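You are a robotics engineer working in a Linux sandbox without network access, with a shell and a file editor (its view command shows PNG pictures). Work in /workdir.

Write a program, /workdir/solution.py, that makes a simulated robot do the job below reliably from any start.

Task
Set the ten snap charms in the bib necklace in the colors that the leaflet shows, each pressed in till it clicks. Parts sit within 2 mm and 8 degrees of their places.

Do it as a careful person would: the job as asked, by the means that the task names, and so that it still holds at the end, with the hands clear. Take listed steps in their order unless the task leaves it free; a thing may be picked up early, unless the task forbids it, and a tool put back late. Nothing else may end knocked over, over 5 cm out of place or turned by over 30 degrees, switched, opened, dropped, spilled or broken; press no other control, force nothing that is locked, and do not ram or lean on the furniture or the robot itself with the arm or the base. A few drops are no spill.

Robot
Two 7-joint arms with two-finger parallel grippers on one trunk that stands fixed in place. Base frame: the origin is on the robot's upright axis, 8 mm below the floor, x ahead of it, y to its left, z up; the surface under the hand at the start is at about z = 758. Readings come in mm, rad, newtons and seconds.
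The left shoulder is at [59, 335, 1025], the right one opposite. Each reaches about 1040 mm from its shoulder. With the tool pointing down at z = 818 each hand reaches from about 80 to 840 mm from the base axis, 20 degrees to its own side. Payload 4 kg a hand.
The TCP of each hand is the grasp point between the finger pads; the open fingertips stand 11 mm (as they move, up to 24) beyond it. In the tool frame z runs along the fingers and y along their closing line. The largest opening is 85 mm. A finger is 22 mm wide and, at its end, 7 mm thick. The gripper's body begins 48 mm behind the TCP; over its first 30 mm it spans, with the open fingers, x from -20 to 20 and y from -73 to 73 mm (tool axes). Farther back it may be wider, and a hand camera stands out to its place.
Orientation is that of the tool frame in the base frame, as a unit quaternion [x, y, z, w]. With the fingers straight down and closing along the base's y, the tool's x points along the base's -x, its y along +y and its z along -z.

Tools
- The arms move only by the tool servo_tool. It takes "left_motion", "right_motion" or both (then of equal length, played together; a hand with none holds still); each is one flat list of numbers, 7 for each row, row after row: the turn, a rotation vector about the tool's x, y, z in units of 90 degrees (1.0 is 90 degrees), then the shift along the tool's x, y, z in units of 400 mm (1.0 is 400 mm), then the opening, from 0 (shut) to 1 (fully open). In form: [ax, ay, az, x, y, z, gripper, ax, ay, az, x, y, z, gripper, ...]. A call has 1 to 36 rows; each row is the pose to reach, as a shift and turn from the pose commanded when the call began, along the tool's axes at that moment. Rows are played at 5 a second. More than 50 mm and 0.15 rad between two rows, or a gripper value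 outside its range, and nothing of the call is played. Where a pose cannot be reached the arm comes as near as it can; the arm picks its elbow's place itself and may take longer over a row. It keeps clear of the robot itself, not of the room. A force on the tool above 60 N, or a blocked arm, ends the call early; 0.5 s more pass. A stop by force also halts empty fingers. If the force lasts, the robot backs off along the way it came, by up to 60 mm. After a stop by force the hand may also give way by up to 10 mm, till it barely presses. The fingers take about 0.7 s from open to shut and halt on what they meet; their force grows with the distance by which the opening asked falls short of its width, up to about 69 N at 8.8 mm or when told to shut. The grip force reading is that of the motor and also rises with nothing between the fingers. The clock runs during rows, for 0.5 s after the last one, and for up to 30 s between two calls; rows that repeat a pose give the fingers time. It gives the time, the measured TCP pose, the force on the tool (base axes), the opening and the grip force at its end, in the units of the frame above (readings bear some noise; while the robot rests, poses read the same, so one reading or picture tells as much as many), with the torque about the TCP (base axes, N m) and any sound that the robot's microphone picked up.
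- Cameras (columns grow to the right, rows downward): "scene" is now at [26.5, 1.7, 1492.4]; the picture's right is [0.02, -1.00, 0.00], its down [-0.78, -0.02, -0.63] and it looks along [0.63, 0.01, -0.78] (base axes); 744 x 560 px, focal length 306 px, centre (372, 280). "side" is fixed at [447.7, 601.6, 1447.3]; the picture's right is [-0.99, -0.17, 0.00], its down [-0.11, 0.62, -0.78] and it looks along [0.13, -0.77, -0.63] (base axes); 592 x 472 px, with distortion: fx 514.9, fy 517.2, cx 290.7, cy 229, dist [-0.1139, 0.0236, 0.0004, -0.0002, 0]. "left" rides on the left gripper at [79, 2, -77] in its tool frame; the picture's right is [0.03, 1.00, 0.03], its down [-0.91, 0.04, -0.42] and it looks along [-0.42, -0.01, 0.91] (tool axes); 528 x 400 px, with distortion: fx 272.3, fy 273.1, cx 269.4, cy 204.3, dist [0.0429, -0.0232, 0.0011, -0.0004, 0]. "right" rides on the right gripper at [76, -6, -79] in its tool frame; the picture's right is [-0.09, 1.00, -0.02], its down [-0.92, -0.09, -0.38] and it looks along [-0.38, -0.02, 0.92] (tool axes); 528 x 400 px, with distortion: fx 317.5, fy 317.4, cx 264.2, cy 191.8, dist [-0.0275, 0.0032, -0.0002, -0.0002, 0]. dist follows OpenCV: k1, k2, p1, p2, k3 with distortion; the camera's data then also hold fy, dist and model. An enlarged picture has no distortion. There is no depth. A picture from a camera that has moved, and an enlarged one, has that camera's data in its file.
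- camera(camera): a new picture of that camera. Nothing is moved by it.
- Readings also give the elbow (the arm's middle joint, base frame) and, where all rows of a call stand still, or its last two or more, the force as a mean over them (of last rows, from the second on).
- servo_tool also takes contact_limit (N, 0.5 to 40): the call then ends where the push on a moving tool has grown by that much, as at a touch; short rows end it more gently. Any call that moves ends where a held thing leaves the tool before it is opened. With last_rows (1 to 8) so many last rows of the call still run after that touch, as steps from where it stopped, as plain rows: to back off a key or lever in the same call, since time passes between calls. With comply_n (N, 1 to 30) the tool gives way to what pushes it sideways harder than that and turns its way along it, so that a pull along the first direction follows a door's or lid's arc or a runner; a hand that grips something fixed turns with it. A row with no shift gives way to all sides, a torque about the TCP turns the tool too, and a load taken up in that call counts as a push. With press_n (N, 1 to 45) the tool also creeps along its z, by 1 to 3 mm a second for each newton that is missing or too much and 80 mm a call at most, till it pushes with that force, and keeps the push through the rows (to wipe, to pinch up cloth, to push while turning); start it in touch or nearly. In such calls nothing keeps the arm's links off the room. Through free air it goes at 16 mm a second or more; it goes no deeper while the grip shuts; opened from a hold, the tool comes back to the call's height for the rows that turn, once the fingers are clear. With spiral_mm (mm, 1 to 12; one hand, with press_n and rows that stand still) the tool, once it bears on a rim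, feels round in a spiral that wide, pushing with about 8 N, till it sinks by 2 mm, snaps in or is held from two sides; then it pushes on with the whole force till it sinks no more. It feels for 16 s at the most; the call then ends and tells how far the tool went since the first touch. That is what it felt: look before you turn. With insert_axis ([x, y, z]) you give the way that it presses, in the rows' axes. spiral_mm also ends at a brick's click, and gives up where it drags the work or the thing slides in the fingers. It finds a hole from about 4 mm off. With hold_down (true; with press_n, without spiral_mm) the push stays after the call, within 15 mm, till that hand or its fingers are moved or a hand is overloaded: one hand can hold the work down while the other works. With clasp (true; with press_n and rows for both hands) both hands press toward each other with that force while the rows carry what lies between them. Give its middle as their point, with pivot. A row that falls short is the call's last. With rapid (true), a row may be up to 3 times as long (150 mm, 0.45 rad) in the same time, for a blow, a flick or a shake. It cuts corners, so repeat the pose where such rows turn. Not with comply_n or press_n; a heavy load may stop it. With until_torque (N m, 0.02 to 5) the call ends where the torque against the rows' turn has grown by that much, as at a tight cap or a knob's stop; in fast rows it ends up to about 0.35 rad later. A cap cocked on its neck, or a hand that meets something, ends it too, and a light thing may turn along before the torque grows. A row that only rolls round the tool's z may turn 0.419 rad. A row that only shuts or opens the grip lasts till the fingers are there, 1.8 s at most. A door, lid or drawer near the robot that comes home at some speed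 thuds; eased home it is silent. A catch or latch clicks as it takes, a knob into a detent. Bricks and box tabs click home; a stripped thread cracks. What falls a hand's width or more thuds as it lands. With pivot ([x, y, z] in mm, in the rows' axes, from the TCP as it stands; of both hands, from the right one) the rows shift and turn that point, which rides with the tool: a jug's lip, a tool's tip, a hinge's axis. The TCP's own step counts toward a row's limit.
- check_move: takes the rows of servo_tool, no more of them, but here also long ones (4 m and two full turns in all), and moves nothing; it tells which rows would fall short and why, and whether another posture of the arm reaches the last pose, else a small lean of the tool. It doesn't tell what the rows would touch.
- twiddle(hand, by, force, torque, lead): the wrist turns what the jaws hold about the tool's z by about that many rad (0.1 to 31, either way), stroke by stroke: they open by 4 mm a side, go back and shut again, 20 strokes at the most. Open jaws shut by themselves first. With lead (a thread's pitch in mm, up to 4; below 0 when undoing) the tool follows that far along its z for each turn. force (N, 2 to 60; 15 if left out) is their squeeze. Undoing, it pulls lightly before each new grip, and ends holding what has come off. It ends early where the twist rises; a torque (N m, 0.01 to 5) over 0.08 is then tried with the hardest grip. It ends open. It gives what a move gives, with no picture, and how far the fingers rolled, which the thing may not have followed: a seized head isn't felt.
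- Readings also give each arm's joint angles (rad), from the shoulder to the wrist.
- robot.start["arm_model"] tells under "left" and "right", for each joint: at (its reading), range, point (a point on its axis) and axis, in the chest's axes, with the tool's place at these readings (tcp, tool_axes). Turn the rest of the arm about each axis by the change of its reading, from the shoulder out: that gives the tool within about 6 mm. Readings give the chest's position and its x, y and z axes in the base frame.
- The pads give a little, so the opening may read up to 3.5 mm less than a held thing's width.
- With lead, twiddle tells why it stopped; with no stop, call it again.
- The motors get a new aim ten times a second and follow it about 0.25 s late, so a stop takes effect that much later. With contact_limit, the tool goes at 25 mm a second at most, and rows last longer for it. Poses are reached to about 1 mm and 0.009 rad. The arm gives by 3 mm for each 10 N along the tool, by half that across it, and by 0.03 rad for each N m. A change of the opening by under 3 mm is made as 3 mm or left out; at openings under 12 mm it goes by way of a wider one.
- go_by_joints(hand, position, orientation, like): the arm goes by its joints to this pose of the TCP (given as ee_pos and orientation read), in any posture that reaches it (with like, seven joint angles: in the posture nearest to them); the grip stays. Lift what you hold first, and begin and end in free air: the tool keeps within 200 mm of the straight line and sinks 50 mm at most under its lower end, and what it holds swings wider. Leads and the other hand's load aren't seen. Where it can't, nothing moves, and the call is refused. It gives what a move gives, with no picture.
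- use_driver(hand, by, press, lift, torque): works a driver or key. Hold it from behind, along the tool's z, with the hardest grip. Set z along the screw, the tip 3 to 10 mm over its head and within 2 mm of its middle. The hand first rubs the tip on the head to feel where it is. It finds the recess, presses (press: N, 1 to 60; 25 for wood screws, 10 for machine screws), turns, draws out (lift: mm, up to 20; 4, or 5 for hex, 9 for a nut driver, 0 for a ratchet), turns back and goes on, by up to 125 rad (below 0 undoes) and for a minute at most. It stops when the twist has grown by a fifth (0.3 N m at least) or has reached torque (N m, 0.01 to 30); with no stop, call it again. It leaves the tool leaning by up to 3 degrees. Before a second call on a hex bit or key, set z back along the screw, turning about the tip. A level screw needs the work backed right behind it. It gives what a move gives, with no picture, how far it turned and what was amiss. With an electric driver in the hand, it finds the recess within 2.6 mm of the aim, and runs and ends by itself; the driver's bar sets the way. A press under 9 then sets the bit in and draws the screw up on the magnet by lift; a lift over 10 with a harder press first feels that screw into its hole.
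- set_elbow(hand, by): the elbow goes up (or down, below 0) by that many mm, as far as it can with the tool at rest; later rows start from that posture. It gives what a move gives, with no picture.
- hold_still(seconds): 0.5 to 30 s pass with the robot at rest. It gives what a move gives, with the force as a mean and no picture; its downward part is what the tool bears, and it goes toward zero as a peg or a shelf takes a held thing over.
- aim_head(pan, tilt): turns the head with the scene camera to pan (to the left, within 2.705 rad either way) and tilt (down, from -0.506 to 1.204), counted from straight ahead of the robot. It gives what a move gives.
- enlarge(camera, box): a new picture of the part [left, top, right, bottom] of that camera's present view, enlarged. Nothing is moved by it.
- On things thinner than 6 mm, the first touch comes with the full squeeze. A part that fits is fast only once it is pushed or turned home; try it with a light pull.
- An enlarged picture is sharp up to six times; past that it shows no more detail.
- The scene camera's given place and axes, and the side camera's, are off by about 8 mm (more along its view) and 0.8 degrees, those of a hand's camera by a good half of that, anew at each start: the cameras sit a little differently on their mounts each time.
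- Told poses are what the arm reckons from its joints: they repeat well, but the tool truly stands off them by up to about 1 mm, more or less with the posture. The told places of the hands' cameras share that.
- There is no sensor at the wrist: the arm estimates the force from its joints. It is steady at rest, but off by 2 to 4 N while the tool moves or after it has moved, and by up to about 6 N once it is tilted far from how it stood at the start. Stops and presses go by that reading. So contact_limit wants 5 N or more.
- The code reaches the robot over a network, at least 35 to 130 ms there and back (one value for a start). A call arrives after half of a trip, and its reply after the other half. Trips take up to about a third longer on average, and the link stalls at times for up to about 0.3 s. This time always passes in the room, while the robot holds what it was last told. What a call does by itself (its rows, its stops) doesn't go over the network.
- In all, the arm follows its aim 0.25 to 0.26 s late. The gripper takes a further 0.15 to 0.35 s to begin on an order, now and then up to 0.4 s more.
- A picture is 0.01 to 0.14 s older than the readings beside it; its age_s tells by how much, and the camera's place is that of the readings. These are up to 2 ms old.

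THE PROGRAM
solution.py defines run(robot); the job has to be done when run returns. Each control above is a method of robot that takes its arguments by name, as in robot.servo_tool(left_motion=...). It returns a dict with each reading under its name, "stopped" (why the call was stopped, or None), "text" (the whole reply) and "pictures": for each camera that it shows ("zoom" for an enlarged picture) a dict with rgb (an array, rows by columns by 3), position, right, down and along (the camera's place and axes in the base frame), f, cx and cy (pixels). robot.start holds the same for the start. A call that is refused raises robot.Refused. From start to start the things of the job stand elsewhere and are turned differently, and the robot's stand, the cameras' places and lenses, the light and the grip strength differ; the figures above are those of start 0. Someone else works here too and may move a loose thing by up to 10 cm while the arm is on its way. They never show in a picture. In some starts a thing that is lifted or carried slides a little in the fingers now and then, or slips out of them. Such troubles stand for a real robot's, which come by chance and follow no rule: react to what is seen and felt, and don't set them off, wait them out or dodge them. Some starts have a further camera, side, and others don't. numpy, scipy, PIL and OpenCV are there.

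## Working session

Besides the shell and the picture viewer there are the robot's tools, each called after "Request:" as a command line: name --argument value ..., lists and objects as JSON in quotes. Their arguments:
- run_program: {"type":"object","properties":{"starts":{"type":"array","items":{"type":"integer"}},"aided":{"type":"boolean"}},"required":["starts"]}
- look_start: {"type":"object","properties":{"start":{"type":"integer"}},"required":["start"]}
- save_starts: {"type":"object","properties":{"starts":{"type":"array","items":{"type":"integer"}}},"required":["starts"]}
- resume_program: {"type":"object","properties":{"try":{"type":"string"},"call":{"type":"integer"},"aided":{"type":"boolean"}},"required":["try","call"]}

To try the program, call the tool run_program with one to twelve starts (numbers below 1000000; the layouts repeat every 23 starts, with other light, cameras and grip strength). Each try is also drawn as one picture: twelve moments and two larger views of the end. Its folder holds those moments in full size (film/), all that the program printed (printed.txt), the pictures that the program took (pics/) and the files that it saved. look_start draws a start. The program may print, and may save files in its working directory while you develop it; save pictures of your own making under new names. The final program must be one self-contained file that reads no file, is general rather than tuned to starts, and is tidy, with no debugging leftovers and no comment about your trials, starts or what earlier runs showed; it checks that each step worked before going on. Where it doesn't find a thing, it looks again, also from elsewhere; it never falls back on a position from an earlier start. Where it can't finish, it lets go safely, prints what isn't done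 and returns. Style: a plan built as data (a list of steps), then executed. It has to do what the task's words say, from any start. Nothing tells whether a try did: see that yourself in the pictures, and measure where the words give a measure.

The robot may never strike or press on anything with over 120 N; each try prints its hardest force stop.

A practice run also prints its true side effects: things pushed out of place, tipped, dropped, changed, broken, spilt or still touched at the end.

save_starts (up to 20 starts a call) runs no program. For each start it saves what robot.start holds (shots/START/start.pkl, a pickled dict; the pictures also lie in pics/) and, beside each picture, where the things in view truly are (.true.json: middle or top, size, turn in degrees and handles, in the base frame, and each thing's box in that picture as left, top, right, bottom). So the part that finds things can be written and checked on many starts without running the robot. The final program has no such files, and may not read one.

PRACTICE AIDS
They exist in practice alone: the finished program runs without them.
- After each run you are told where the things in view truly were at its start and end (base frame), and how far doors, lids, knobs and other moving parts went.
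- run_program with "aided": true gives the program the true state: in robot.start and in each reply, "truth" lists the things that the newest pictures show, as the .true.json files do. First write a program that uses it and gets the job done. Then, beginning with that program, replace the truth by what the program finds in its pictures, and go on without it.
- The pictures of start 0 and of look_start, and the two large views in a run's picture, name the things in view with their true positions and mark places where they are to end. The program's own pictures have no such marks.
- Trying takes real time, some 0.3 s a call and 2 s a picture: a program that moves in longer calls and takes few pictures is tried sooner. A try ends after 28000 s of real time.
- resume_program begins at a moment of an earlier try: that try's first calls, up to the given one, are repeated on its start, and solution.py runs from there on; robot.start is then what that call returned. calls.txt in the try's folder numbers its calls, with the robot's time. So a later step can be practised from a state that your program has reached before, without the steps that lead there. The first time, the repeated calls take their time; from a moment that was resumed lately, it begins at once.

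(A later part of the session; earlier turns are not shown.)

```bash
cd /workdir && cat parts/f_job.py
```

```text
# ---------------------------------------------------------------- the job

WORK_AREA, WORK_HALF = np.array([670.0, 0.0, 752.0]), np.array([300.0, 540.0])
HAND_DOUBT = np.array([4, 4, 10, 0.008, 0.008, 0.008])
HEAD_DOUBT = np.array([8, 8, 25, 0.014, 0.014, 0.014])
# Added lean, roll, angle off the tool's axis and distance of the views that calibrate a hand's camera.
CALIBRATION_VIEWS = [(15, 0, 22, 280), (0, -95, 15, 230), (25, 0, 8, 230), (10, 0, 28, 180), (0, 95, 15, 230),
                     (5, 0, 25, 230)]
HELD_PUSH, HARDEST_PUSH, LIGHT_PULL = 26.0, 42.0, 4.0
SQUEEZE = 5.0  # by how much the opening asked falls short of a charm's width


def require(condition, complaint):
    if not condition:
        raise Setback(complaint)


class Job:
    def __init__(self, robot):
        self.robot = robot
        self.head = Head(robot)
        self.arms = [Arm(robot, side) for side in ('left', 'right')]
        self.measured = {}
        self.board = self.scene = self.colours = None
        self.empty = list(range(len(LATTICE)))
        self.socket = self.charm = self.held = self.seat = None
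        self.tried, self.close_looks, self.slant = [], [], 0.0
        self.random = np.random.default_rng(0)

    @property
    def colour(self):
        return self.colours[self.socket]

    @property
    def target(self):
        return self.board.sockets[self.socket]

    def is_set(self):
        """Whether the present socket has its charm. The click may come as late as when the fingers let go."""
        if self.arm.clicked and self.socket in self.empty:
            self.empty.remove(self.socket)
            if self.held:
                self.held.fast = True
        self.arm.clicked = False
        return self.socket is not None and self.socket not in self.empty

    def whim(self, count):
        """Random costs, larger after each failed try, so that the next try goes another way."""
        return self.random.random(count) * np.clip(len(self.tried) - 1, 0, 3)

    # ------------------------------------------------------------ moving

    def move(self, pose, **options):
        self.slant = pose.slant
        if not self.held:
            self.arm.opening = pose.opening
        self.arm.move(pose.place, pose.axes, step=30.0 if self.held else 45.0, **options)
        if self.held and not self.arm.holds():
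            self.held = None
            raise Setback('the charm slipped out of the fingers')
        if self.arm.stopped:
            self.arm.missed.append(pose)
            raise Setback(f'the hand met something: {self.arm.stopped}')

    def withdraw(self):
        self.move(Pose(self.arm.place, self.arm.axes, self.arm.opening, slant=self.slant).raised(35))

    def head_for(self, goal):
        for pose in plan_route(self.arm, self.scene, goal):
            self.move(pose)

    def travel(self, goal):
        self.head_for(goal)
        if not self.arm.is_at(goal.place, goal.axes, 3):
            self.move(goal)
        if not self.arm.is_at(goal.place, goal.axes, 8):
            self.arm.missed.append(goal)
            raise Setback('the arm fell short of a pose')

    def lower(self, pose, rises):
        """Comes down to the pose by stages, stopping at any touch."""
        for rise in rises:
            self.move(pose.raised(rise), contact_limit=8)
        if not self.arm.is_at(pose.raised(rises[-1]).place, pose.axes, 0.8):
            self.move(pose.raised(rises[-1]))
        require(self.arm.is_at(pose.raised(rises[-1]).place, pose.axes, 2.5), 'something is in the way of the fingers')

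    def take_arm(self, arm):
        if arm is not self.arm:
            self.park()
        self.arm = arm

    def park(self):
        """Empties the hands and brings them beside the trunk, clear of the work and out of the head's view."""
        if self.held and self.held.fast:
            self.let_go(self.seat.opening)
        elif self.scene and self.arm.place[2] < self.scene.desk + 70:
            self.withdraw()
        if self.held:
            self.lay_down()
        if self.scene and not self.arm.is_at(*self.arm.rest, 30):
            self.head_for(Pose(*self.arm.rest))
        for arm in self.arms:
            arm.relax()
            require(arm.is_at(*arm.rest, 30), f'the {arm.side} arm did not come to rest')

    # ------------------------------------------------------------ looking

    def survey(self):
        """Finds the board, the holder, the charms and the other things with the head's camera."""
        corners = WORK_AREA + block((-1, 1), (-1, 1), [0]) * np.append(WORK_HALF, 0)
        wide, known = self.head.shoot(corners, 0), self.board
        level = known.centre[2] if known else WORK_AREA[2] + BOARD_HEIGHT
        board = find_board(wide, np.append(WORK_AREA[:2], level), WORK_HALF, known.scale if known else 1.0,
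                           known.yaw + np.arange(-48, 49, 3) if known else np.arange(0.0, 360, 3))
        close = board and self.head.shoot(board.centre, 150)
        named = board and name_sockets(spot_sockets(close, board), board, self.empty, 15 if self.measured else 50)
        if not board or len(named) < len(self.empty) / 2 - 1:
            self.head.aim_anew()
            raise Setback('the necklace is not to be seen')
        self.board = settle_board(board, named) if named else board
        self.head.adapt([close, wide], self.board)
        self.scene = Scene(wide, self.head.wood, self.board, find_holder(wide, WORK_AREA, WORK_HALF, self.board))
        self.scene.charms = [Charm(self.colours[k], socket + self.board.scale * CHARM_HALF * UP, UP, fast=True)
                             for k, socket in enumerate(self.board.sockets) if k not in self.empty]
        self.note_charms(self.head, self.head.shoot(self.scene.bases[-1].centre, 190))
        self.note_charms(self.head, close)

    def note_charms(self, camera, picture):
        self.scene.charms += spot_charms(picture, camera.wood, self.scene, self.scene.charms)

    def read_leaflet(self):
        """Takes the colours from the leaflet once two readings of its finished necklace agree."""
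        wide = self.head.shoot(self.board.centre + 150 * self.scene.backward, 420)
        readings = []
        for pixel in panel_places(wide)[:5]:
            reading = read_panel(self.head.shoot(wide.place + 1000 * wide.ray(pixel), 150))
            if reading and reading in readings:
                self.colours = reading
                return
            readings.append(reading)
        self.head.aim_anew()
        raise Setback('the leaflet cannot be read')

    def sight_sockets(self, camera, margin):
        for wider in (0, 60):
            picture = camera.shoot(self.board.centre, margin + wider)
            named = name_sockets(spot_sockets(picture, self.board, 150), self.board, self.empty, 80)
            if len(named) >= 9:
                break
        require(len(named) >= 7, 'the sockets are not where they were')
        self.board = settle_board(self.board, named)
        return picture, list(named), picture.pixel(np.array(list(named.values())))

    def board_views(self, arm):
        """The calibration views that suit the arm, each aimed at where the board was last seen."""
        lean = np.clip((norm((self.board.centre - arm.shoulder)[:2]) - 600) / 8, 12, 30)
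        for more, roll, below, distance in CALIBRATION_VIEWS:
            axes = leaning(arm.bearing(self.board.centre), lean + more, roll)
            place = viewpoints(arm, self.board.centre, axes, below, distance)
            if awkwardness(arm, self.scene, place[None], axes[None])[0] < 8:
                yield Pose(place, axes)

    def calibrate_hands(self):
        """Measures the board's height and size, and how each hand's camera sits, from several views of it."""
        for arm in self.arms:
            if arm in self.measured or len(list(self.board_views(arm))) < 4:
                continue
            self.take_arm(arm)
            sightings = []
            for view in self.board_views(arm):
                self.travel(view)
                sightings.append(self.sight_sockets(arm.camera, 90))
            require(len(sightings) >= 3, 'the necklace cannot be seen from enough sides')
            fix, board, misfit = calibrate(sightings, self.board, HAND_DOUBT, board_known=False)
            require(misfit < 1.8, 'the views of the necklace disagree')
            arm.camera.fix, self.measured[arm] = fix, (board.centre[2], board.scale)
            arm.camera.adapt([sighting[0] for sighting in sightings], board)
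            level, scale = np.mean(list(self.measured.values()), axis=0)
            self.board = Board(np.append(board.centre[:2], level), board.yaw, scale)
        require(self.measured, 'the necklace is out of reach')

    def calibrate_head(self):
        """Brings the head's camera into line with a hand's, by the sockets as both see them."""
        self.head.fix = np.zeros(6)
        before = self.sight_sockets(self.head, 150)
        self.take_arm(min(self.measured, key=lambda arm: norm(arm.shoulder - self.scene.middle)))
        axes = leaning(self.arm.bearing(self.board.centre), 30)
        self.travel(Pose(viewpoints(self.arm, self.board.centre, axes, 28, 210), axes))
        self.sight_sockets(self.arm.camera, 90)
        board = self.board
        self.park()
        fix, _, misfit = calibrate([before, self.sight_sockets(self.head, 150)], board, HEAD_DOUBT, board_known=True)
        require(misfit < 2.5, 'the views of the necklace disagree')
        self.head.fix, self.board = fix, board

    def sight(self, charm, margin=32):
        camera = self.arm.camera
        return Sight(camera.shoot(charm.centre, margin), charm.centre, charm.colour, camera.wood, self.board.scale)

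    def refind(self, charm, margin=32):
        return self.sight(charm, margin).refind(charm)

    def need(self, charm):
        """How surely a charm has to be moved: it lies by the socket, or has the colour, which its tilt may hide."""
        if charm.covers(self.target, 24):
            return 8.0
        if charm.colour == self.colour:
            return 1.0
        hidden = 0.1 * (charm.axis[2] < 0.5) + 0.3 * (charm.axis[2] < -0.5)
        return hidden + (0.4 if hidden else 0.05) * (charm.colour in family_of(self.colour))

    def suits(self, charm):
        """Whether to set the charm. After vain tries a colour that is easily mistaken will do: the click decides."""
        return charm.colour in (family_of(self.colour) if len(self.tried) > 3 else [self.colour])

    def belief(self, charm):
        """How likely a spotted thing is a charm. Unless it plainly is, the last close look at its place tells."""
        looks = [look for look in self.close_looks if charm.trust < 0.85 and look.covers(charm.centre, 15)]
        return max(ramp(looks[-1].trust, 0.25, 0.55), 0.02) if looks else ramp(charm.trust, 0.44, 0.85)

    def promise(self, charm):
        """How worthwhile it is to go for a thing that was spotted."""
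        if charm.fast:
            return 0.0
        failures = sum(charm.covers(place, 12) for place in self.tried)
        return (self.need(charm) * self.belief(charm) / (1 + 1.5 * failures)
                * math.exp(-(norm(charm.centre - self.scene.middle) / 420) ** 4))

    def further_pictures(self):
        """Pictures of all the desk from the head, then of the board and the holder from the hands."""
        for offset in block((-150, 130), (0, 340, -340), [0]):
            yield self.head, self.head.shoot(WORK_AREA + offset, 165)
        if max(map(self.promise, self.scene.charms), default=0) > 0.06:
            return
        for thing in reversed(self.scene.bases):
            point = thing.centre + 60 * self.scene.backward + 40 * UP
            self.take_arm(min(self.measured, key=lambda arm: norm(arm.shoulder - point)))
            for view in plan_views(self.arm, self.scene, point, self.whim):
                self.travel(view)
                yield self.arm.camera, self.arm.camera.shoot(point, 400)

    def choose_charm(self):
        """Picks the handiest of the promising charms; looks further while there is none."""
        pictures = self.further_pictures()
        while (best := max(map(self.promise, self.scene.charms), default=0)) < 0.3 and (more := next(pictures, None)):
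            self.note_charms(*more)
        require(best > 0.001, f'no {self.colour} charm is to be found')
        self.charm = min((charm for charm in self.scene.charms if self.promise(charm) > 0.5 * best),
                         key=lambda charm: self.best_arm(charm)[0] - 2 * self.promise(charm))
        self.scene.charms = [charm for charm in self.scene.charms if charm is not self.charm]
        self.tried.append(self.charm.centre)

    def best_arm(self, charm):
        """(cost, arm) for the arm that has the better grasp of the charm; the arm in use has a small edge."""
        scene = copy.copy(self.scene)
        scene.charms = [other for other in scene.charms if other is not charm]
        edge = 0 if self.arm.is_at(*self.arm.rest, 30) else 1.5
        return min(((plan_grasp(arm, scene, charm, self.target, self.whim)[0].cost + self.whim(1)[0]
                     - edge * (arm is self.arm), arm) for arm in self.measured), key=lambda option: option[0])

    def look_round(self):
        """If the charm lies near other things, looks from three sides for what overhangs it."""
        if self.scene.beside_clutter(self.charm.centre[None])[0] < 85:
            self.take_arm(self.best_arm(self.charm)[1])
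            for view in plan_views(self.arm, self.scene, self.charm.centre, self.whim):
                self.travel(view)
                self.scene.add_outline(self.arm.camera.shoot(self.charm.centre, 400), self.arm.camera.wood)

    def inspect(self):
        """Measures the charm's place and tilt from two sides, or three if it doesn't plainly stand upright."""
        sights, charm = [], None
        for view in plan_views(self.arm, self.scene, self.charm.centre, self.whim):
            self.travel(view)
            sights.append(self.sight(self.charm))
            if len(sights) > 1:
                charm = fit_charm(sights, self.charm.centre, 21, self.board, self.scene.holder, self.scene.charms)
                if charm.trust > 0.8 and charm.axis[2] == 1:
                    break
        self.close_looks.append(replace(self.charm, trust=charm.trust if charm else 0.0))
        # On its dome, a charm shows little colour, and its rim is faint against the necklace or the holder.
        require(charm and charm.trust > (0.34 if charm.axis[2] < -0.5 else 0.56), 'no charm is where one was seen')
        self.charm = charm

    # ------------------------------------------------------------ handling a charm

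    def fetch_charm(self):
        """Ends with the charm held so that it can be set; lays it down and takes it anew as often as that needs."""
        for _ in range(5):
            for _ in self.measured:
                self.take_arm(self.best_arm(self.charm)[1])
                self.inspect()
                if self.best_arm(self.charm)[1] is self.arm:
                    break
            require(self.suits(self.charm) or self.need(self.charm) >= 0.1, 'the charm has another colour')
            if self.pick_up() and self.suits(self.held):
                return
            self.lay_down()
        raise Setback('the charm would not come upright')

    def pick_up(self):
        """Grips and lifts the charm; tells whether it can be set as it is held."""
        arm, charm, width = self.arm, self.charm, 2 * CHARM_RADIUS * self.board.scale
        grasp, direct = plan_grasp(arm, self.scene, charm, self.target, self.whim)
        require(grasp.cost < UNFIT, 'there is no room to grip the charm')
        self.travel(grasp.raised(35))
        seen = self.refind(charm)
        require(seen.trust > 0.45 * charm.trust and norm(seen.centre - charm.centre) < 5,
                'the charm is no longer where it was')
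        shift = (seen.centre - charm.centre) / 2
        grasp.place, charm.centre = grasp.place + shift, charm.centre + shift
        self.lower(grasp, (12, 4, 0))
        arm.grip(width - SQUEEZE)
        require(arm.holds(), 'the fingers missed the charm')
        self.held = Charm(charm.colour, (charm.centre - arm.place) @ arm.axes * [1, 0, 1],
                          squared(charm.axis @ arm.axes))
        if self.board.beside(charm.centre) < 0 and self.resists_pull(grasp):
            self.move(grasp)
            self.let_go(grasp.opening)
            self.empty = [socket for socket in self.empty if not charm.covers(self.board.sockets[socket], 4)]
            raise Setback('the charm is fast in the necklace')
        self.move(grasp.raised(35))
        return direct and abs(arm.width + 0.3 - width) < 1.2

    def resists_pull(self, grasp):
        idle = self.arm.force
        self.move(grasp.raised(12))
        return idle[2] - self.arm.force[2] > LIGHT_PULL

    def lay_down(self):
        pose = plan_laying(self.arm, self.scene, self.held)
        require(pose.cost < UNFIT, 'there is no room to lay the charm down')
        self.travel(pose.raised(35))
        with contextlib.suppress(Setback):
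            self.lower(pose, (5, 0))
        require(self.held, 'the charm slipped out of the fingers')
        self.let_go(pose.opening)

    def let_go(self, opening):
        arm = self.arm
        self.charm = Charm(self.held.colour, arm.place + arm.axes @ self.held.centre, arm.axes @ self.held.axis)
        arm.grip(opening)
        if arm.width < opening - 2:
            arm.grip(opening + 3)
        self.held = None
        self.withdraw()

    def find_socket(self):
        """Carries the charm close to the socket and measures the socket's place from there."""
        self.travel(replace(self.plan_seat(self.held), slant=1.1).raised(45))
        picture = self.arm.camera.shoot(self.board.centre, 90)
        named = name_sockets(spot_sockets(picture, self.board, 160), self.board, self.empty, 120)
        expected = self.target
        if named:
            self.scene.board = self.board = settle_board(self.board, named)
        require(self.socket in named and norm(self.target - expected) < 8, 'the socket is no longer where it was')
        self.board.centre += (named[self.socket] - self.board.holes[self.socket]) / 2

    def plan_seat(self, held):
        self.seat = plan_setting(self.arm, self.scene, held, self.target)
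        require(self.seat.cost < UNFIT, 'the socket cannot be reached with this grip')
        return self.seat

    def line_up(self):
        """Holds the charm just over the socket and centres it by sight, as it may have slid in the fingers."""
        arm, seat = self.arm, self.seat
        for _ in range(4):
            seat.place = self.target + self.board.scale * CHARM_HALF * UP - seat.axes @ self.held.centre
            self.move(seat.raised(22))
            self.lower(seat, [10])
            expected = arm.place + arm.axes @ self.held.centre
            seen = self.refind(Charm(self.colour, expected, UP), 22)
            require(seen.trust > 0.5, 'the charm does not sit right in the fingers')
            self.held.centre = (seen.centre - arm.place) @ arm.axes
            if norm(seen.centre - expected) < 1.5:
                seat.place = seat.place + (expected - seen.centre) * [1, 1, 0]
                self.lower(seat, [6])
                return
        raise Setback('the charm keeps sliding in the fingers')

    def push(self, pose, limit):
        """Presses straight down, step by step, till the click or the limit of force; then takes the load off."""
        arm = self.arm
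        start, axes, idle = arm.place, arm.axes, arm.force
        # The arm is springy: to push straight down, its aim has to draw in toward the shoulder as it sinks.
        down = 0.36 * unit((arm.shoulder - start) * [1, 1, 0]) - UP
        step, ordered = pose.place - start - 2 * UP, np.zeros(3)
        while True:
            arm.play(step @ axes, step=2.5, wait=2)
            ordered, force = ordered + step, arm.force - idle
            astray = norm(ordered) > 80 or arm.place[2] < pose.place[2] - 6
            if self.is_set() or force[2] > limit or arm.stopped or astray:
                break
            step = 4 * down + 0.25 * force * [1, 1, 0] if force[2] > 3 else -3 * UP
        arm.play(np.zeros(3) if arm.stopped else (arm.place - start - ordered - UP) @ axes, step=8.0)

    def press_in(self):
        self.push(self.seat, HELD_PUSH)
        self.let_go(self.seat.opening)

    def press_home(self):
        """If the charm sits in its socket but has not clicked, presses on it with the shut fingertips."""
        if self.is_set():
            return
        half = self.board.scale * CHARM_HALF
        self.charm = Charm(self.colour, self.target + (half + 0.5) * UP, UP)
        seen = self.refind(self.charm)
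        require(seen.trust > 0.55 and seen.covers(self.target, 2.5), 'the charm did not go into the socket')
        axis = UP @ leaning(0, 25)
        seat = self.plan_seat(Charm(self.colour, [-PAD_HALF, 0.0, fingertip(0)] - half * axis, axis))
        seat.opening = 0.0
        self.travel(seat.raised(35))
        self.lower(seat, [6])
        self.push(seat, HARDEST_PUSH)
        self.move(seat.raised(35))

    def sort_out(self):
        """A charm that doesn't click is not the one for this socket: it is laid aside."""
        if not self.is_set():
            self.pick_up()
            self.lay_down()
            self.tried += 2 * [self.charm.centre]
            raise Setback('the charm did not click')

    def check_necklace(self):
        picture = self.head.shoot(self.board.centre, 120)
        seen = spot_charms(picture, self.head.wood, self.scene, [])
        for number, (socket, colour) in enumerate(zip(self.board.sockets, self.colours)):
            require(number in self.empty or any(charm.colour in family_of(colour) and charm.covers(socket, 10)
                                                for charm in seen),
                    f'no {colour} charm shows in socket {number + 1}')

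    def perform(self, step):
        """Carries out a step, starting it over after each setback. Gives the last complaint if it fails for good."""
        self.socket, self.tried, complaint = step.socket, [], None
        for arm in self.arms:
            arm.missed.clear()
        for _ in range(step.tries):
            if self.is_set():
                return None
            try:
                for action in step.actions:
                    action(self)
                return None
            except (Setback, self.robot.Refused, ValueError, IndexError, cv2.error) as trouble:
                complaint = str(trouble)
                print(f'Setback in trying to {step.aim}: {complaint}')
        return None if self.is_set() else complaint


# ---------------------------------------------------------------- the plan

@dataclass
class Step:
    aim: str
    actions: list
    tries: int = 8
    vital: bool = False
    socket: int = None


LOOK = [Job.park, Job.survey]
SET_CHARM = [Job.choose_charm, Job.look_round, Job.fetch_charm, Job.find_socket, Job.line_up, Job.press_in,
             Job.press_home, Job.sort_out]
# Row by row, as in the leaflet. The second round only takes up sockets that the first had to leave empty.
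SETTING = [Step(f'set the charm in socket {socket + 1}', LOOK + SET_CHARM, tries=tries, socket=socket)
           for tries in (10, 5) for socket in range(len(LATTICE))]
PLAN = [
    Step('read the leaflet', LOOK + [Job.read_leaflet], vital=True),
    Step('measure the necklace', LOOK + [Job.calibrate_hands], vital=True),
    Step('match the cameras', LOOK + [Job.calibrate_head], vital=True),
    *SETTING,
    Step('clear the hands and check the necklace', LOOK + [Job.check_necklace]),
]


def run(robot):
    job = Job(robot)
    complaints = {step.aim: 'not begun' for step in PLAN}
    for step in PLAN:
        complaints[step.aim] = job.perform(step)
        if complaints[step.aim] and step.vital:
            job.perform(Step('clear the hands', [Job.park]))
            break
    undone = [f'{aim} ({complaint})' for aim, complaint in complaints.items() if complaint]
    print('Not done: ' + '; '.join(undone) if undone else 'All ten charms have clicked into their sockets.')
```

```bash
cd /workdir && sed -n 20,122p runs/039_start1002/log.txt | cut -c1-220
```

```text
  71   142   lower 0 [-0.1  0.7 -0.1]
  73   145 held True [-7.6  0.  19.6] lam 22 w -0.3
  73   145 seat cost 1.8 lean 22 yaw -46 side 0 open 27 slant 0.0
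  80   153   lower 10 [-0.1  0.2  0. ]
  81   153 refind [-0.   0.4  0.1] 0.78 err [-0.6  0.3  0.9] T0
  82   154   lower 6 [0.  0.3 0.1]
  87   162   HEARD snap
  88   163 push True 1.8/0.1:3/2 0.9/0.2:5/3 0.8/0.2:9/3 0.7/0.4:14/0 -0.2/0.6:17/2 -0.2/0.3:2/3
  90   166 STEP set the charm in socket 2 blue
  97   174 survey [ 532.1 -239.1  785.6] 264.7 1.040 [593.1 -44.9 771. ] pu681,58:0.98 bl593,42:0.97 bl725,-43:0.97 ye592,-64:0.96 pu618,-7:0.93 te554,-61:0.93 te513,-3:0.91 re631,-100:0.87 pi767,-148:0.65 ye894,187:0.64
  97   174 choose blue [593.8  42.5 769.3] tilt 0 az 0 tr 0.97
  97   174 views ['1.1', '0.7', '1.0']
 105   197 fit left 2 blue [594.5  42.7 768.5] tilt 0 az 0 tr 0.98 tint -0.24 -0.25 err [-0.5 -0.3  0.7] T0
 105   197 grasp left True cost 2.6 lean 22 yaw -59 side 0 open 28 slant 0.0 [-7.9  0.  19.7] clear [ 5.  19.8]
 110   206 refind [ 0.3  0.1 -0. ] 0.98 err [-0.2 -0.2  0.6] T0
 113   210   lower 0 [ 0.2 -0.4  0.4]
 114   212 SETBACK the fingers missed the charm
 120   227   joints left
 123   227 survey [ 532.1 -239.1  785.6] 264.7 1.040 [593.  -44.8 771. ] pu681,58:0.97 bl632,80:0.97 bl725,-43:0.97 ye592,-64:0.96 te553,-61:0.93 pu618,-6:0.93 te513,-3:0.91 re631,-99:0.87 pi767,-148:0.67 ye894,187:0.65 
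 123   227 choose blue [632.2  80.8 769.3] tilt 0 az 0 tr 0.97
 123   227 views ['1.1', '1.4', '6.9']
 130   248 fit left 2 blue [633.   80.8 768.9] tilt 0 az 0 tr 0.99 tint -0.23 -0.25 err [-0.  -0.2  1.1] T0
 130   248 grasp left True cost 2.6 lean 22 yaw -4 side 0 open 28 slant 0.0 [-7.9 -0.  19.7] clear [ 5.4 21.2]
 132   253 refind [-0.   0.1  0. ] 0.99 err [-0.1 -0.1  1.1] T0
 135   257   lower 0 [-0.6 -0.2  0.1]
 137   260 held True [-7.4 -0.  20.2] lam 22 w -0.3
 137   260 seat cost 1.8 lean 22 yaw -38 side 0 open 27 slant 0.0
 145   270   lower 10 [-0.   0.1 -0.3]
 146   270 refind [-0.5  0.5  0.2] 0.81 err [-0.2 -0.1  1.7] T0
 147   272   lower 6 [-0.3 -0.   0.3]
 152   279   HEARD snap
 153   280 push True 1.2/1.0:2/2 1.2/1.1:7/2 1.1/0.9:9/1 1.0/0.7:13/1 0.1/0.3:17/1 0.1/0.7:2/1
 155   284 STEP set the charm in socket 3 blue
 162   292 survey [ 532.1 -239.1  785.6] 264.7 1.040 [593. -45. 771.] pu681,58:0.98 bl725,-43:0.97 ye592,-64:0.96 te553,-61:0.93 pu617,-7:0.93 te513,-3:0.91 re630,-99:0.87 pi767,-148:0.67 ye894,187:0.65 re804,63:0.55 pi6
 162   292 choose blue [725.3 -43.8 768.8] tilt 28 az -6 tr 0.97
 162   292 views ['0.7', '0.5', '0.3']
 172   316 views ['0.3', '0.5', '0.5']
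 178   331 fit left 2 blue [726.4 -43.3 768.1] tilt 32 az -2 tr 0.98 tint -0.15 -0.19 err [-0.6  0.7  0.5] T31
 180   334 fit left 3 blue [726.6 -43.5 767.9] tilt 32 az -2 tr 0.97 tint -0.13 -0.17 err [-0.4  0.5  0.3] T31
 180   334 grasp left False cost 8.4 lean 38 yaw -0 side -1 open 28 slant 0.6 [-5.5  0.  20.7] clear [ 3.1 19.7]
 183   341 refind [-0.1 -0.4 -0. ] 0.97 err [-0.5  0.1  0.3] T31
 186   345   lower 0 [-0.   0.3  0.7]
 188   348 held False [-6.1  0.  21.2] lam 70 w -0.7
 188   348 lay cost 2.0 lean 42 yaw -69 side 0 open 25 slant 0.0 [566.6  79.  788.5] tilt 28
 194   358   lower 0 [ 0.2  0.1 -0.5]
 196   361 views ['0.3', '0.3', '1.4']
 202   375 fit left 2 blue [570.2  69.8 768. ] tilt 31 az -71 tr 0.97 tint -0.17 -0.20 err [-0.1 -0.3  0.4] T31
 205   380 fit left 3 blue [570.2  69.8 768.1] tilt 31 az -71 tr 0.98 tint -0.22 -0.24 err [-0.1 -0.3  0.5] T31
 205   380 grasp left True cost 2.7 lean -0 yaw -68 side -2 open 28 slant 0.0 [-7.3  0.  19.9] clear [ 5.1 37.8]
 207   385 refind [-0.  -0.2 -0.1] 0.99 err [-0.1 -0.5  0.4] T31
 211   390   lower 0 [-0.2  0.3  0.5]
 213   393 held True [-7.1 -0.  20.6] lam 31 w -0.7
 213   393 seat cost 1.3 lean 31 yaw -50 side 0 open 27 slant 0.0
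 220   402   lower 10 [0.2 0.  0.3]
 221   402 refind [ 0.5 -0.  -0.1] 0.89 err [-0.3  0.3 -0. ] T1
 222   404   lower 6 [ 0.1  0.1 -0.2]
 227   411   HEARD snap
 228   412 push True 0.5/0.7:1/1 0.4/0.6:4/2 0.3/0.5:7/2 0.1/0.4:11/0 -0.7/0.4:14/3 -0.6/0.4:2/3
 230   416 STEP set the charm in socket 4 pink
 232   425   joints left
 235   425 survey [ 532.1 -239.1  785.6] 264.7 1.040 [592.9 -44.9 771. ] pu681,58:0.98 ye592,-64:0.96 te553,-61:0.93 pu618,-6:0.93 te513,-3:0.91 re631,-100:0.87 pi767,-148:0.67 ye894,187:0.64 ye830,-144:0.58 re805,63:0.5
 235   425 choose pink [ 767.7 -148.1  766.4] tilt 30 az 141 tr 0.67
 235   425 views ['1.2', '0.9', '8.5']
 250   477 views ['0.3', '0.9', '6.2']
 258   498 fit left 2 pink [ 765.2 -149.1  767.4] tilt 89 az -161 tr 0.82 tint 0.21 -0.08 err [-0.1 -0.5  0.4] T90
 263   507 fit left 3 pink [ 765.  -148.9  767.6] tilt 89 az -161 tr 0.75 tint 0.21 -0.08 err [-0.2 -0.3  0.6] T90
 263   507 grasp left False cost 32.8 lean 52 yaw -54 side 0 open 28 slant 1.5 [-0.6 -0.  22.6] clear [0.1 0.5]
 268   522 refind [-0.2  0.  -0.1] 0.86 err [-0.4 -0.3  0.5] T90
 272   530   lower 0 [-0.6 -0.5 -0.1]
 274   534 held False [-0.5 -0.  22.2] lam -0 w -3.6
 274   534 lay cost 10.4 lean 0 yaw -111 side 0 open 22 slant 0.0 [569.8  69.5 790.2] tilt 90
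 278   542   STOP stopped in row 4 (left hand): the held thing left the tool; the commanded pose is now the measured one
 278   542 SETBACK the hand met something: stopped in row 4 (left hand): the held thing left the tool; the commanded pose is now the measured one
 279   543 SETBACK the charm slipped out of the fingers
 282   554   joints left
 285   554 survey [ 532.1 -239.1  785.6] 264.7 1.040 [593.  -44.8 771. ] pu681,58:0.97 ye592,-64:0.96 te554,-61:0.93 pu618,-6:0.92 te513,-3:0.91 re631,-100:0.87 pi642,12:0.86 ye894,187:0.64 re804,63:0.56 pi449,-169:0.52 
 285   554 choose pink [642.6  12.2 766. ] tilt 180 az -180 tr 0.86
 285   554 views ['1.3', '3.0', '3.5']
 293   577 fit left 2 pink [644.2  12.4 764.5] tilt 180 az -180 tr 0.70 tint 0.01 0.02 err [-0.8  0.4  0.4] T180
 296   583 fit left 3 pink [645.   12.3 763.7] tilt 180 az -180 tr 0.68 tint 0.02 0.02 err [ 0.   0.3 -0.5] T180
 296   583 grasp left False cost 23.5 lean 57 yaw -109 side 0 open 28 slant 0.0 [-6.  -0.  25.2] clear [1.7 6.4]
 299   590 refind [ 0.4  0.6 -0.2] 0.60 err [ 0.4  0.9 -0.6] T180
 303   595   lower 0 [ 0.2 -0.3  0.2]
 305   599 held False [-6.2  0.  25.1] lam -123 w -0.3
 305   599 lay cost 13.7 lean -27 yaw -67 side 0 open 25 slant 0.0 [576.7  84.5 788.1] tilt 96
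 309   606   lower 0 [-0.2 -0.3  0.4]
 311   610 views ['2.1', '4.6', '7.9']
 314   616 SETBACK the arm fell short of a pose
 319   638   joints left
 322   638 survey [ 532.1 -239.1  785.6] 264.7 1.040 [592.9 -44.9 771. ] pu681,58:0.98 ye592,-64:0.96 te554,-61:0.93 pu617,-7:0.93 te513,-3:0.91 pi571,98:0.88 re630,-99:0.87 ye894,187:0.64 ye825,-146:0.57 pi635,-159:0.53
 322   638 choose pink [571.5  98.8 768.2] tilt 90 az 119 tr 0.88
 322   638 views ['5.7', '5.1', '7.1']
 329   654 fit left 2 pink [572.3  99.1 767.8] tilt 90 az 118 tr 0.83 tint 0.17 -0.06 err [-0.8  0.4  0.8] T90
 331   657 fit left 3 pink [572.3  98.9 768. ] tilt 90 az 118 tr 0.83 tint 0.17 -0.07 err [-0.8  0.2  1. ] T90
 331   657 grasp left False cost 10.7 lean -0 yaw -62 side -0 open 28 slant 0.0 [ 2.8  0.  19.7] clear [ 5.3 68.9]
 333   662 refind [ 0.1 -0.4 -0.2] 0.73 err [-0.7 -0.1  0.8] T90
 337   668   lower 0 [-0.8 -0.2  0.7]
 339   671 held False [ 3.1 -0.  20.8] lam -90 w -0.7
 339   671 lay cost 3.4 lean -42 yaw -132 side 0 open 25 slant 0.0 [562.2  61.4 787.2] tilt 48
 342   677   lower 0 [0.  0.5 0. ]
 344   681 views ['3.7', '4.5', '8.7']
 349   690 fit left 2 pink [565.5  65.6 768.8] tilt 0 az 0 tr 0.89 tint 0.18 -0.07 err [-0.5  0.6  0.9] T0
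 349   690 grasp left True cost 3.0 lean 22 yaw 12 side 0 open 28 slant 0.0 [-7.9  0.  19.7] clear [ 5.2 37.2]
```

```bash
cd /workdir && awk '/socket 10/{f=1} f' runs/039_start1016/log.txt | cut -c1-200 | head -70; grep -h "grasp " runs/039_start2/log.txt runs/039_start13/log.txt | awk '$7>15' | cut -c1-200
```

```text
 373   584 STEP set the charm in socket 10 red
 380   591 survey [ 588.3 -198.   783.4] 128.7 1.043 [616.3   5.8 768.7] ye548,-92:0.65 ye903,253:0.54 ye868,242:0.46
 386   591 choose yellow [548.  -92.8 766.3] tilt 141 az -11 tr 0.65
 386   591 views ['0.6', '0.4', '1.9']
 391   613 fit right 2 pink [548.6 -92.9 761.4] tilt 180 az -180 tr 0.56 tint 0.01 0.01 err [-0.4  0.1 -0.7] T180
 394   620 fit right 3 pink [548.9 -93.  761.3] tilt 180 az -180 tr 0.51 tint 0.01 0.01 err [-0.1 -0.  -0.8] T180
 394   620 grasp right False cost 20.1 lean -32 yaw 126 side 0 open 28 slant 0.0 [-0.3 -0.  27.1] clear [1.9 2.8]
 399   632 refind [-0.1 -0.2  0.3] 0.79 err [-0.2 -0.3 -0.6] T180
 402   636   lower 0 [ 0.  -0.1  0.2]
 403   638 SETBACK the fingers missed the charm
 411   648 survey [ 588.3 -198.1  783.4] 128.7 1.043 [616.3   5.8 768.7] ye900,280:0.63 ye546,-95:0.63 ye903,254:0.53
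 417   648 choose yellow [546.8 -95.3 765.8] tilt 140 az -13 tr 0.63
 417   648 views ['0.9', '0.5', '1.2']
 425   674 fit left 2 pink [547.5 -95.7 761.9] tilt 180 az -180 tr 0.58 tint 0.01 0.01 err [ 0.5  0.3 -0.2] T180
 428   680 fit left 3 pink [547.4 -95.5 762. ] tilt 180 az -180 tr 0.55 tint 0.01 0.01 err [ 0.4  0.5 -0.2] T180
 428   680 grasp left False cost 20.3 lean 46 yaw -51 side 0 open 28 slant 0.0 [-3.   0.  26.5] clear [1.8 2.1]
 430   686 refind [-0.5  0.3 -0.1] 0.60 err [-0.   0.8 -0.2] T180
 433   690   lower 0 [-0.4 -0.3  0.5]
 434   692 SETBACK the fingers missed the charm
 437   704   joints left
 440   704 survey [ 589.5 -199.7  783.4] 128.7 1.043 [616.3   5.7 768.7] ye549,-94:0.64 ye900,280:0.63 ye904,254:0.53
 446   704 choose yellow [549.7 -95.  766. ] tilt 141 az -11 tr 0.64
 446   704 views ['0.8', '0.6', '2.6']
 454   730 fit left 2 pink [550.6 -95.3 762. ] tilt 180 az -180 tr 0.58 tint 0.01 0.01 err [-0.4  0.7 -0.2] T180
 457   737 fit left 3 pink [550.5 -95.3 762. ] tilt 180 az -180 tr 0.53 tint 0.01 0.01 err [-0.5  0.7 -0.2] T180
 457   737 grasp left False cost 20.6 lean 52 yaw -51 side 0 open 28 slant 0.0 [-5.8 -0.  25.6] clear [1.2 2.7]
 459   743 refind [-0.5 -0.2 -0. ] 0.59 err [-1.   0.5 -0.2] T180
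 462   747   lower 0 [0.7 0.1 0. ]
 464   750 held False [-5.8  0.  25.3] lam -128 w -0.3
 464   750 lay cost 12.9 lean -36 yaw -106 side 0 open 26 slant 0.0 [564.7 111.1 783.9] tilt 92
 470   760   lower 0 [ 0.1 -0.1 -0.2]
 472   763 views ['2.4', '1.8', '2.8']
 478   777 fit left 2 red [567.4 130.2 765.8] tilt 91 az 73 tr 0.86 tint 0.32 0.01 err [-0.2  0.4  0.9] T90
 480   780 fit left 3 red [567.4 130.2 765.8] tilt 91 az 73 tr 0.82 tint 0.33 0.02 err [-0.2  0.4  0.9] T90
 480   780 grasp left False cost 8.7 lean -0 yaw -107 side -0 open 28 slant 0.0 [ 2.8  0.  19.7] clear [ 5.5 65.2]
 482   786 refind [0.4 0.1 0.1] 0.76 err [0.2 0.5 1. ] T90
 485   790   lower 0 [-0.3 -0.4 -0. ]
 487   793 held False [ 2.2 -0.  19.9] lam -91 w -0.9
 487   793 lay cost 3.4 lean -42 yaw -127 side 0 open 25 slant 0.0 [563.  120.7 783.7] tilt 49
 490   798   lower 0 [-0.   0.1 -0. ]
 492   801 views ['3.0', '1.5', '3.1']
 498   812 fit left 2 red [564.6 124.3 766.8] tilt 0 az 0 tr 0.92 tint 0.31 0.01 err [-0.4  0.3  1. ] T0
 498   812 grasp left True cost 3.1 lean 22 yaw -33 side 0 open 28 slant 0.0 [-7.9 -0.  19.6] clear [ 5.5 45.6]
 501   818 refind [-0.3 -0.   0.1] 0.99 err [-0.7  0.2  1. ] T0
 505   822   lower 0 [-0.  -0.4  0.8]
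 507   826 held True [-8.3 -0.  20.4] lam 22 w -0.9
 507   826 seat cost 2.2 lean 22 yaw -1 side 0 open 27 slant 0.0
 511   831   lower 10 [ 0.4  0.2 -0.2]
 512   831 refind [ 0.1 -0.1 -0. ] 0.79 err [-0.2 -0.2  0.4] T0
 514   833   lower 6 [-0.2 -0.2 -0.5]
 519   841   HEARD snap
 520   842 push True 1.5/0.4:5/2 1.4/0.4:8/2 1.3/0.2:11/1 1.3/0.2:16/1 0.1/0.4:19/1 0.1/0.2:3/3
 522   845 STEP set the charm in socket 1 blue
 522   845 STEP set the charm in socket 2 pink
 522   845 STEP set the charm in socket 3 pink
 522   845 STEP set the charm in socket 4 blue
 522   845 STEP set the charm in socket 5 teal
 522   845 STEP set the charm in socket 6 yellow
 522   845 STEP set the charm in socket 7 teal
 522   845 STEP set the charm in socket 8 purple
 522   845 STEP set the charm in socket 9 purple
 522   845 STEP set the charm in socket 10 red
 522   845 STEP clear the hands and check the necklace 
 527   856   joints left
 530   856 survey [ 586.  -198.   783.4] 128.7 1.043 [616.3   5.8 768.7] ye900,280:0.63 ye904,254:0.53
 531   856 END empty [] cpu 162 pics 151
 531   856 TRUE 3.4/3.6/0 3.7/3.6/0 4.0/3.6/0 4.3/3.6/0 3.9/3.6/0 3.6/3.6/0 4.2/3.6/0 4.1/3.6/0 4.4/3.6/0 3.5/3.6/0
 368   651 grasp left False cost 34.7 lean 52 yaw 19 side 0 open 26 slant 1.5 [-3.1  0.  26. ] clear [1.1 1.3]
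 219   384 grasp right False cost 25.3 lean 52 yaw -2 side 0 open 25 slant 1.5 [-5.8 -0.  25.6] clear [2.7 4.9]
```

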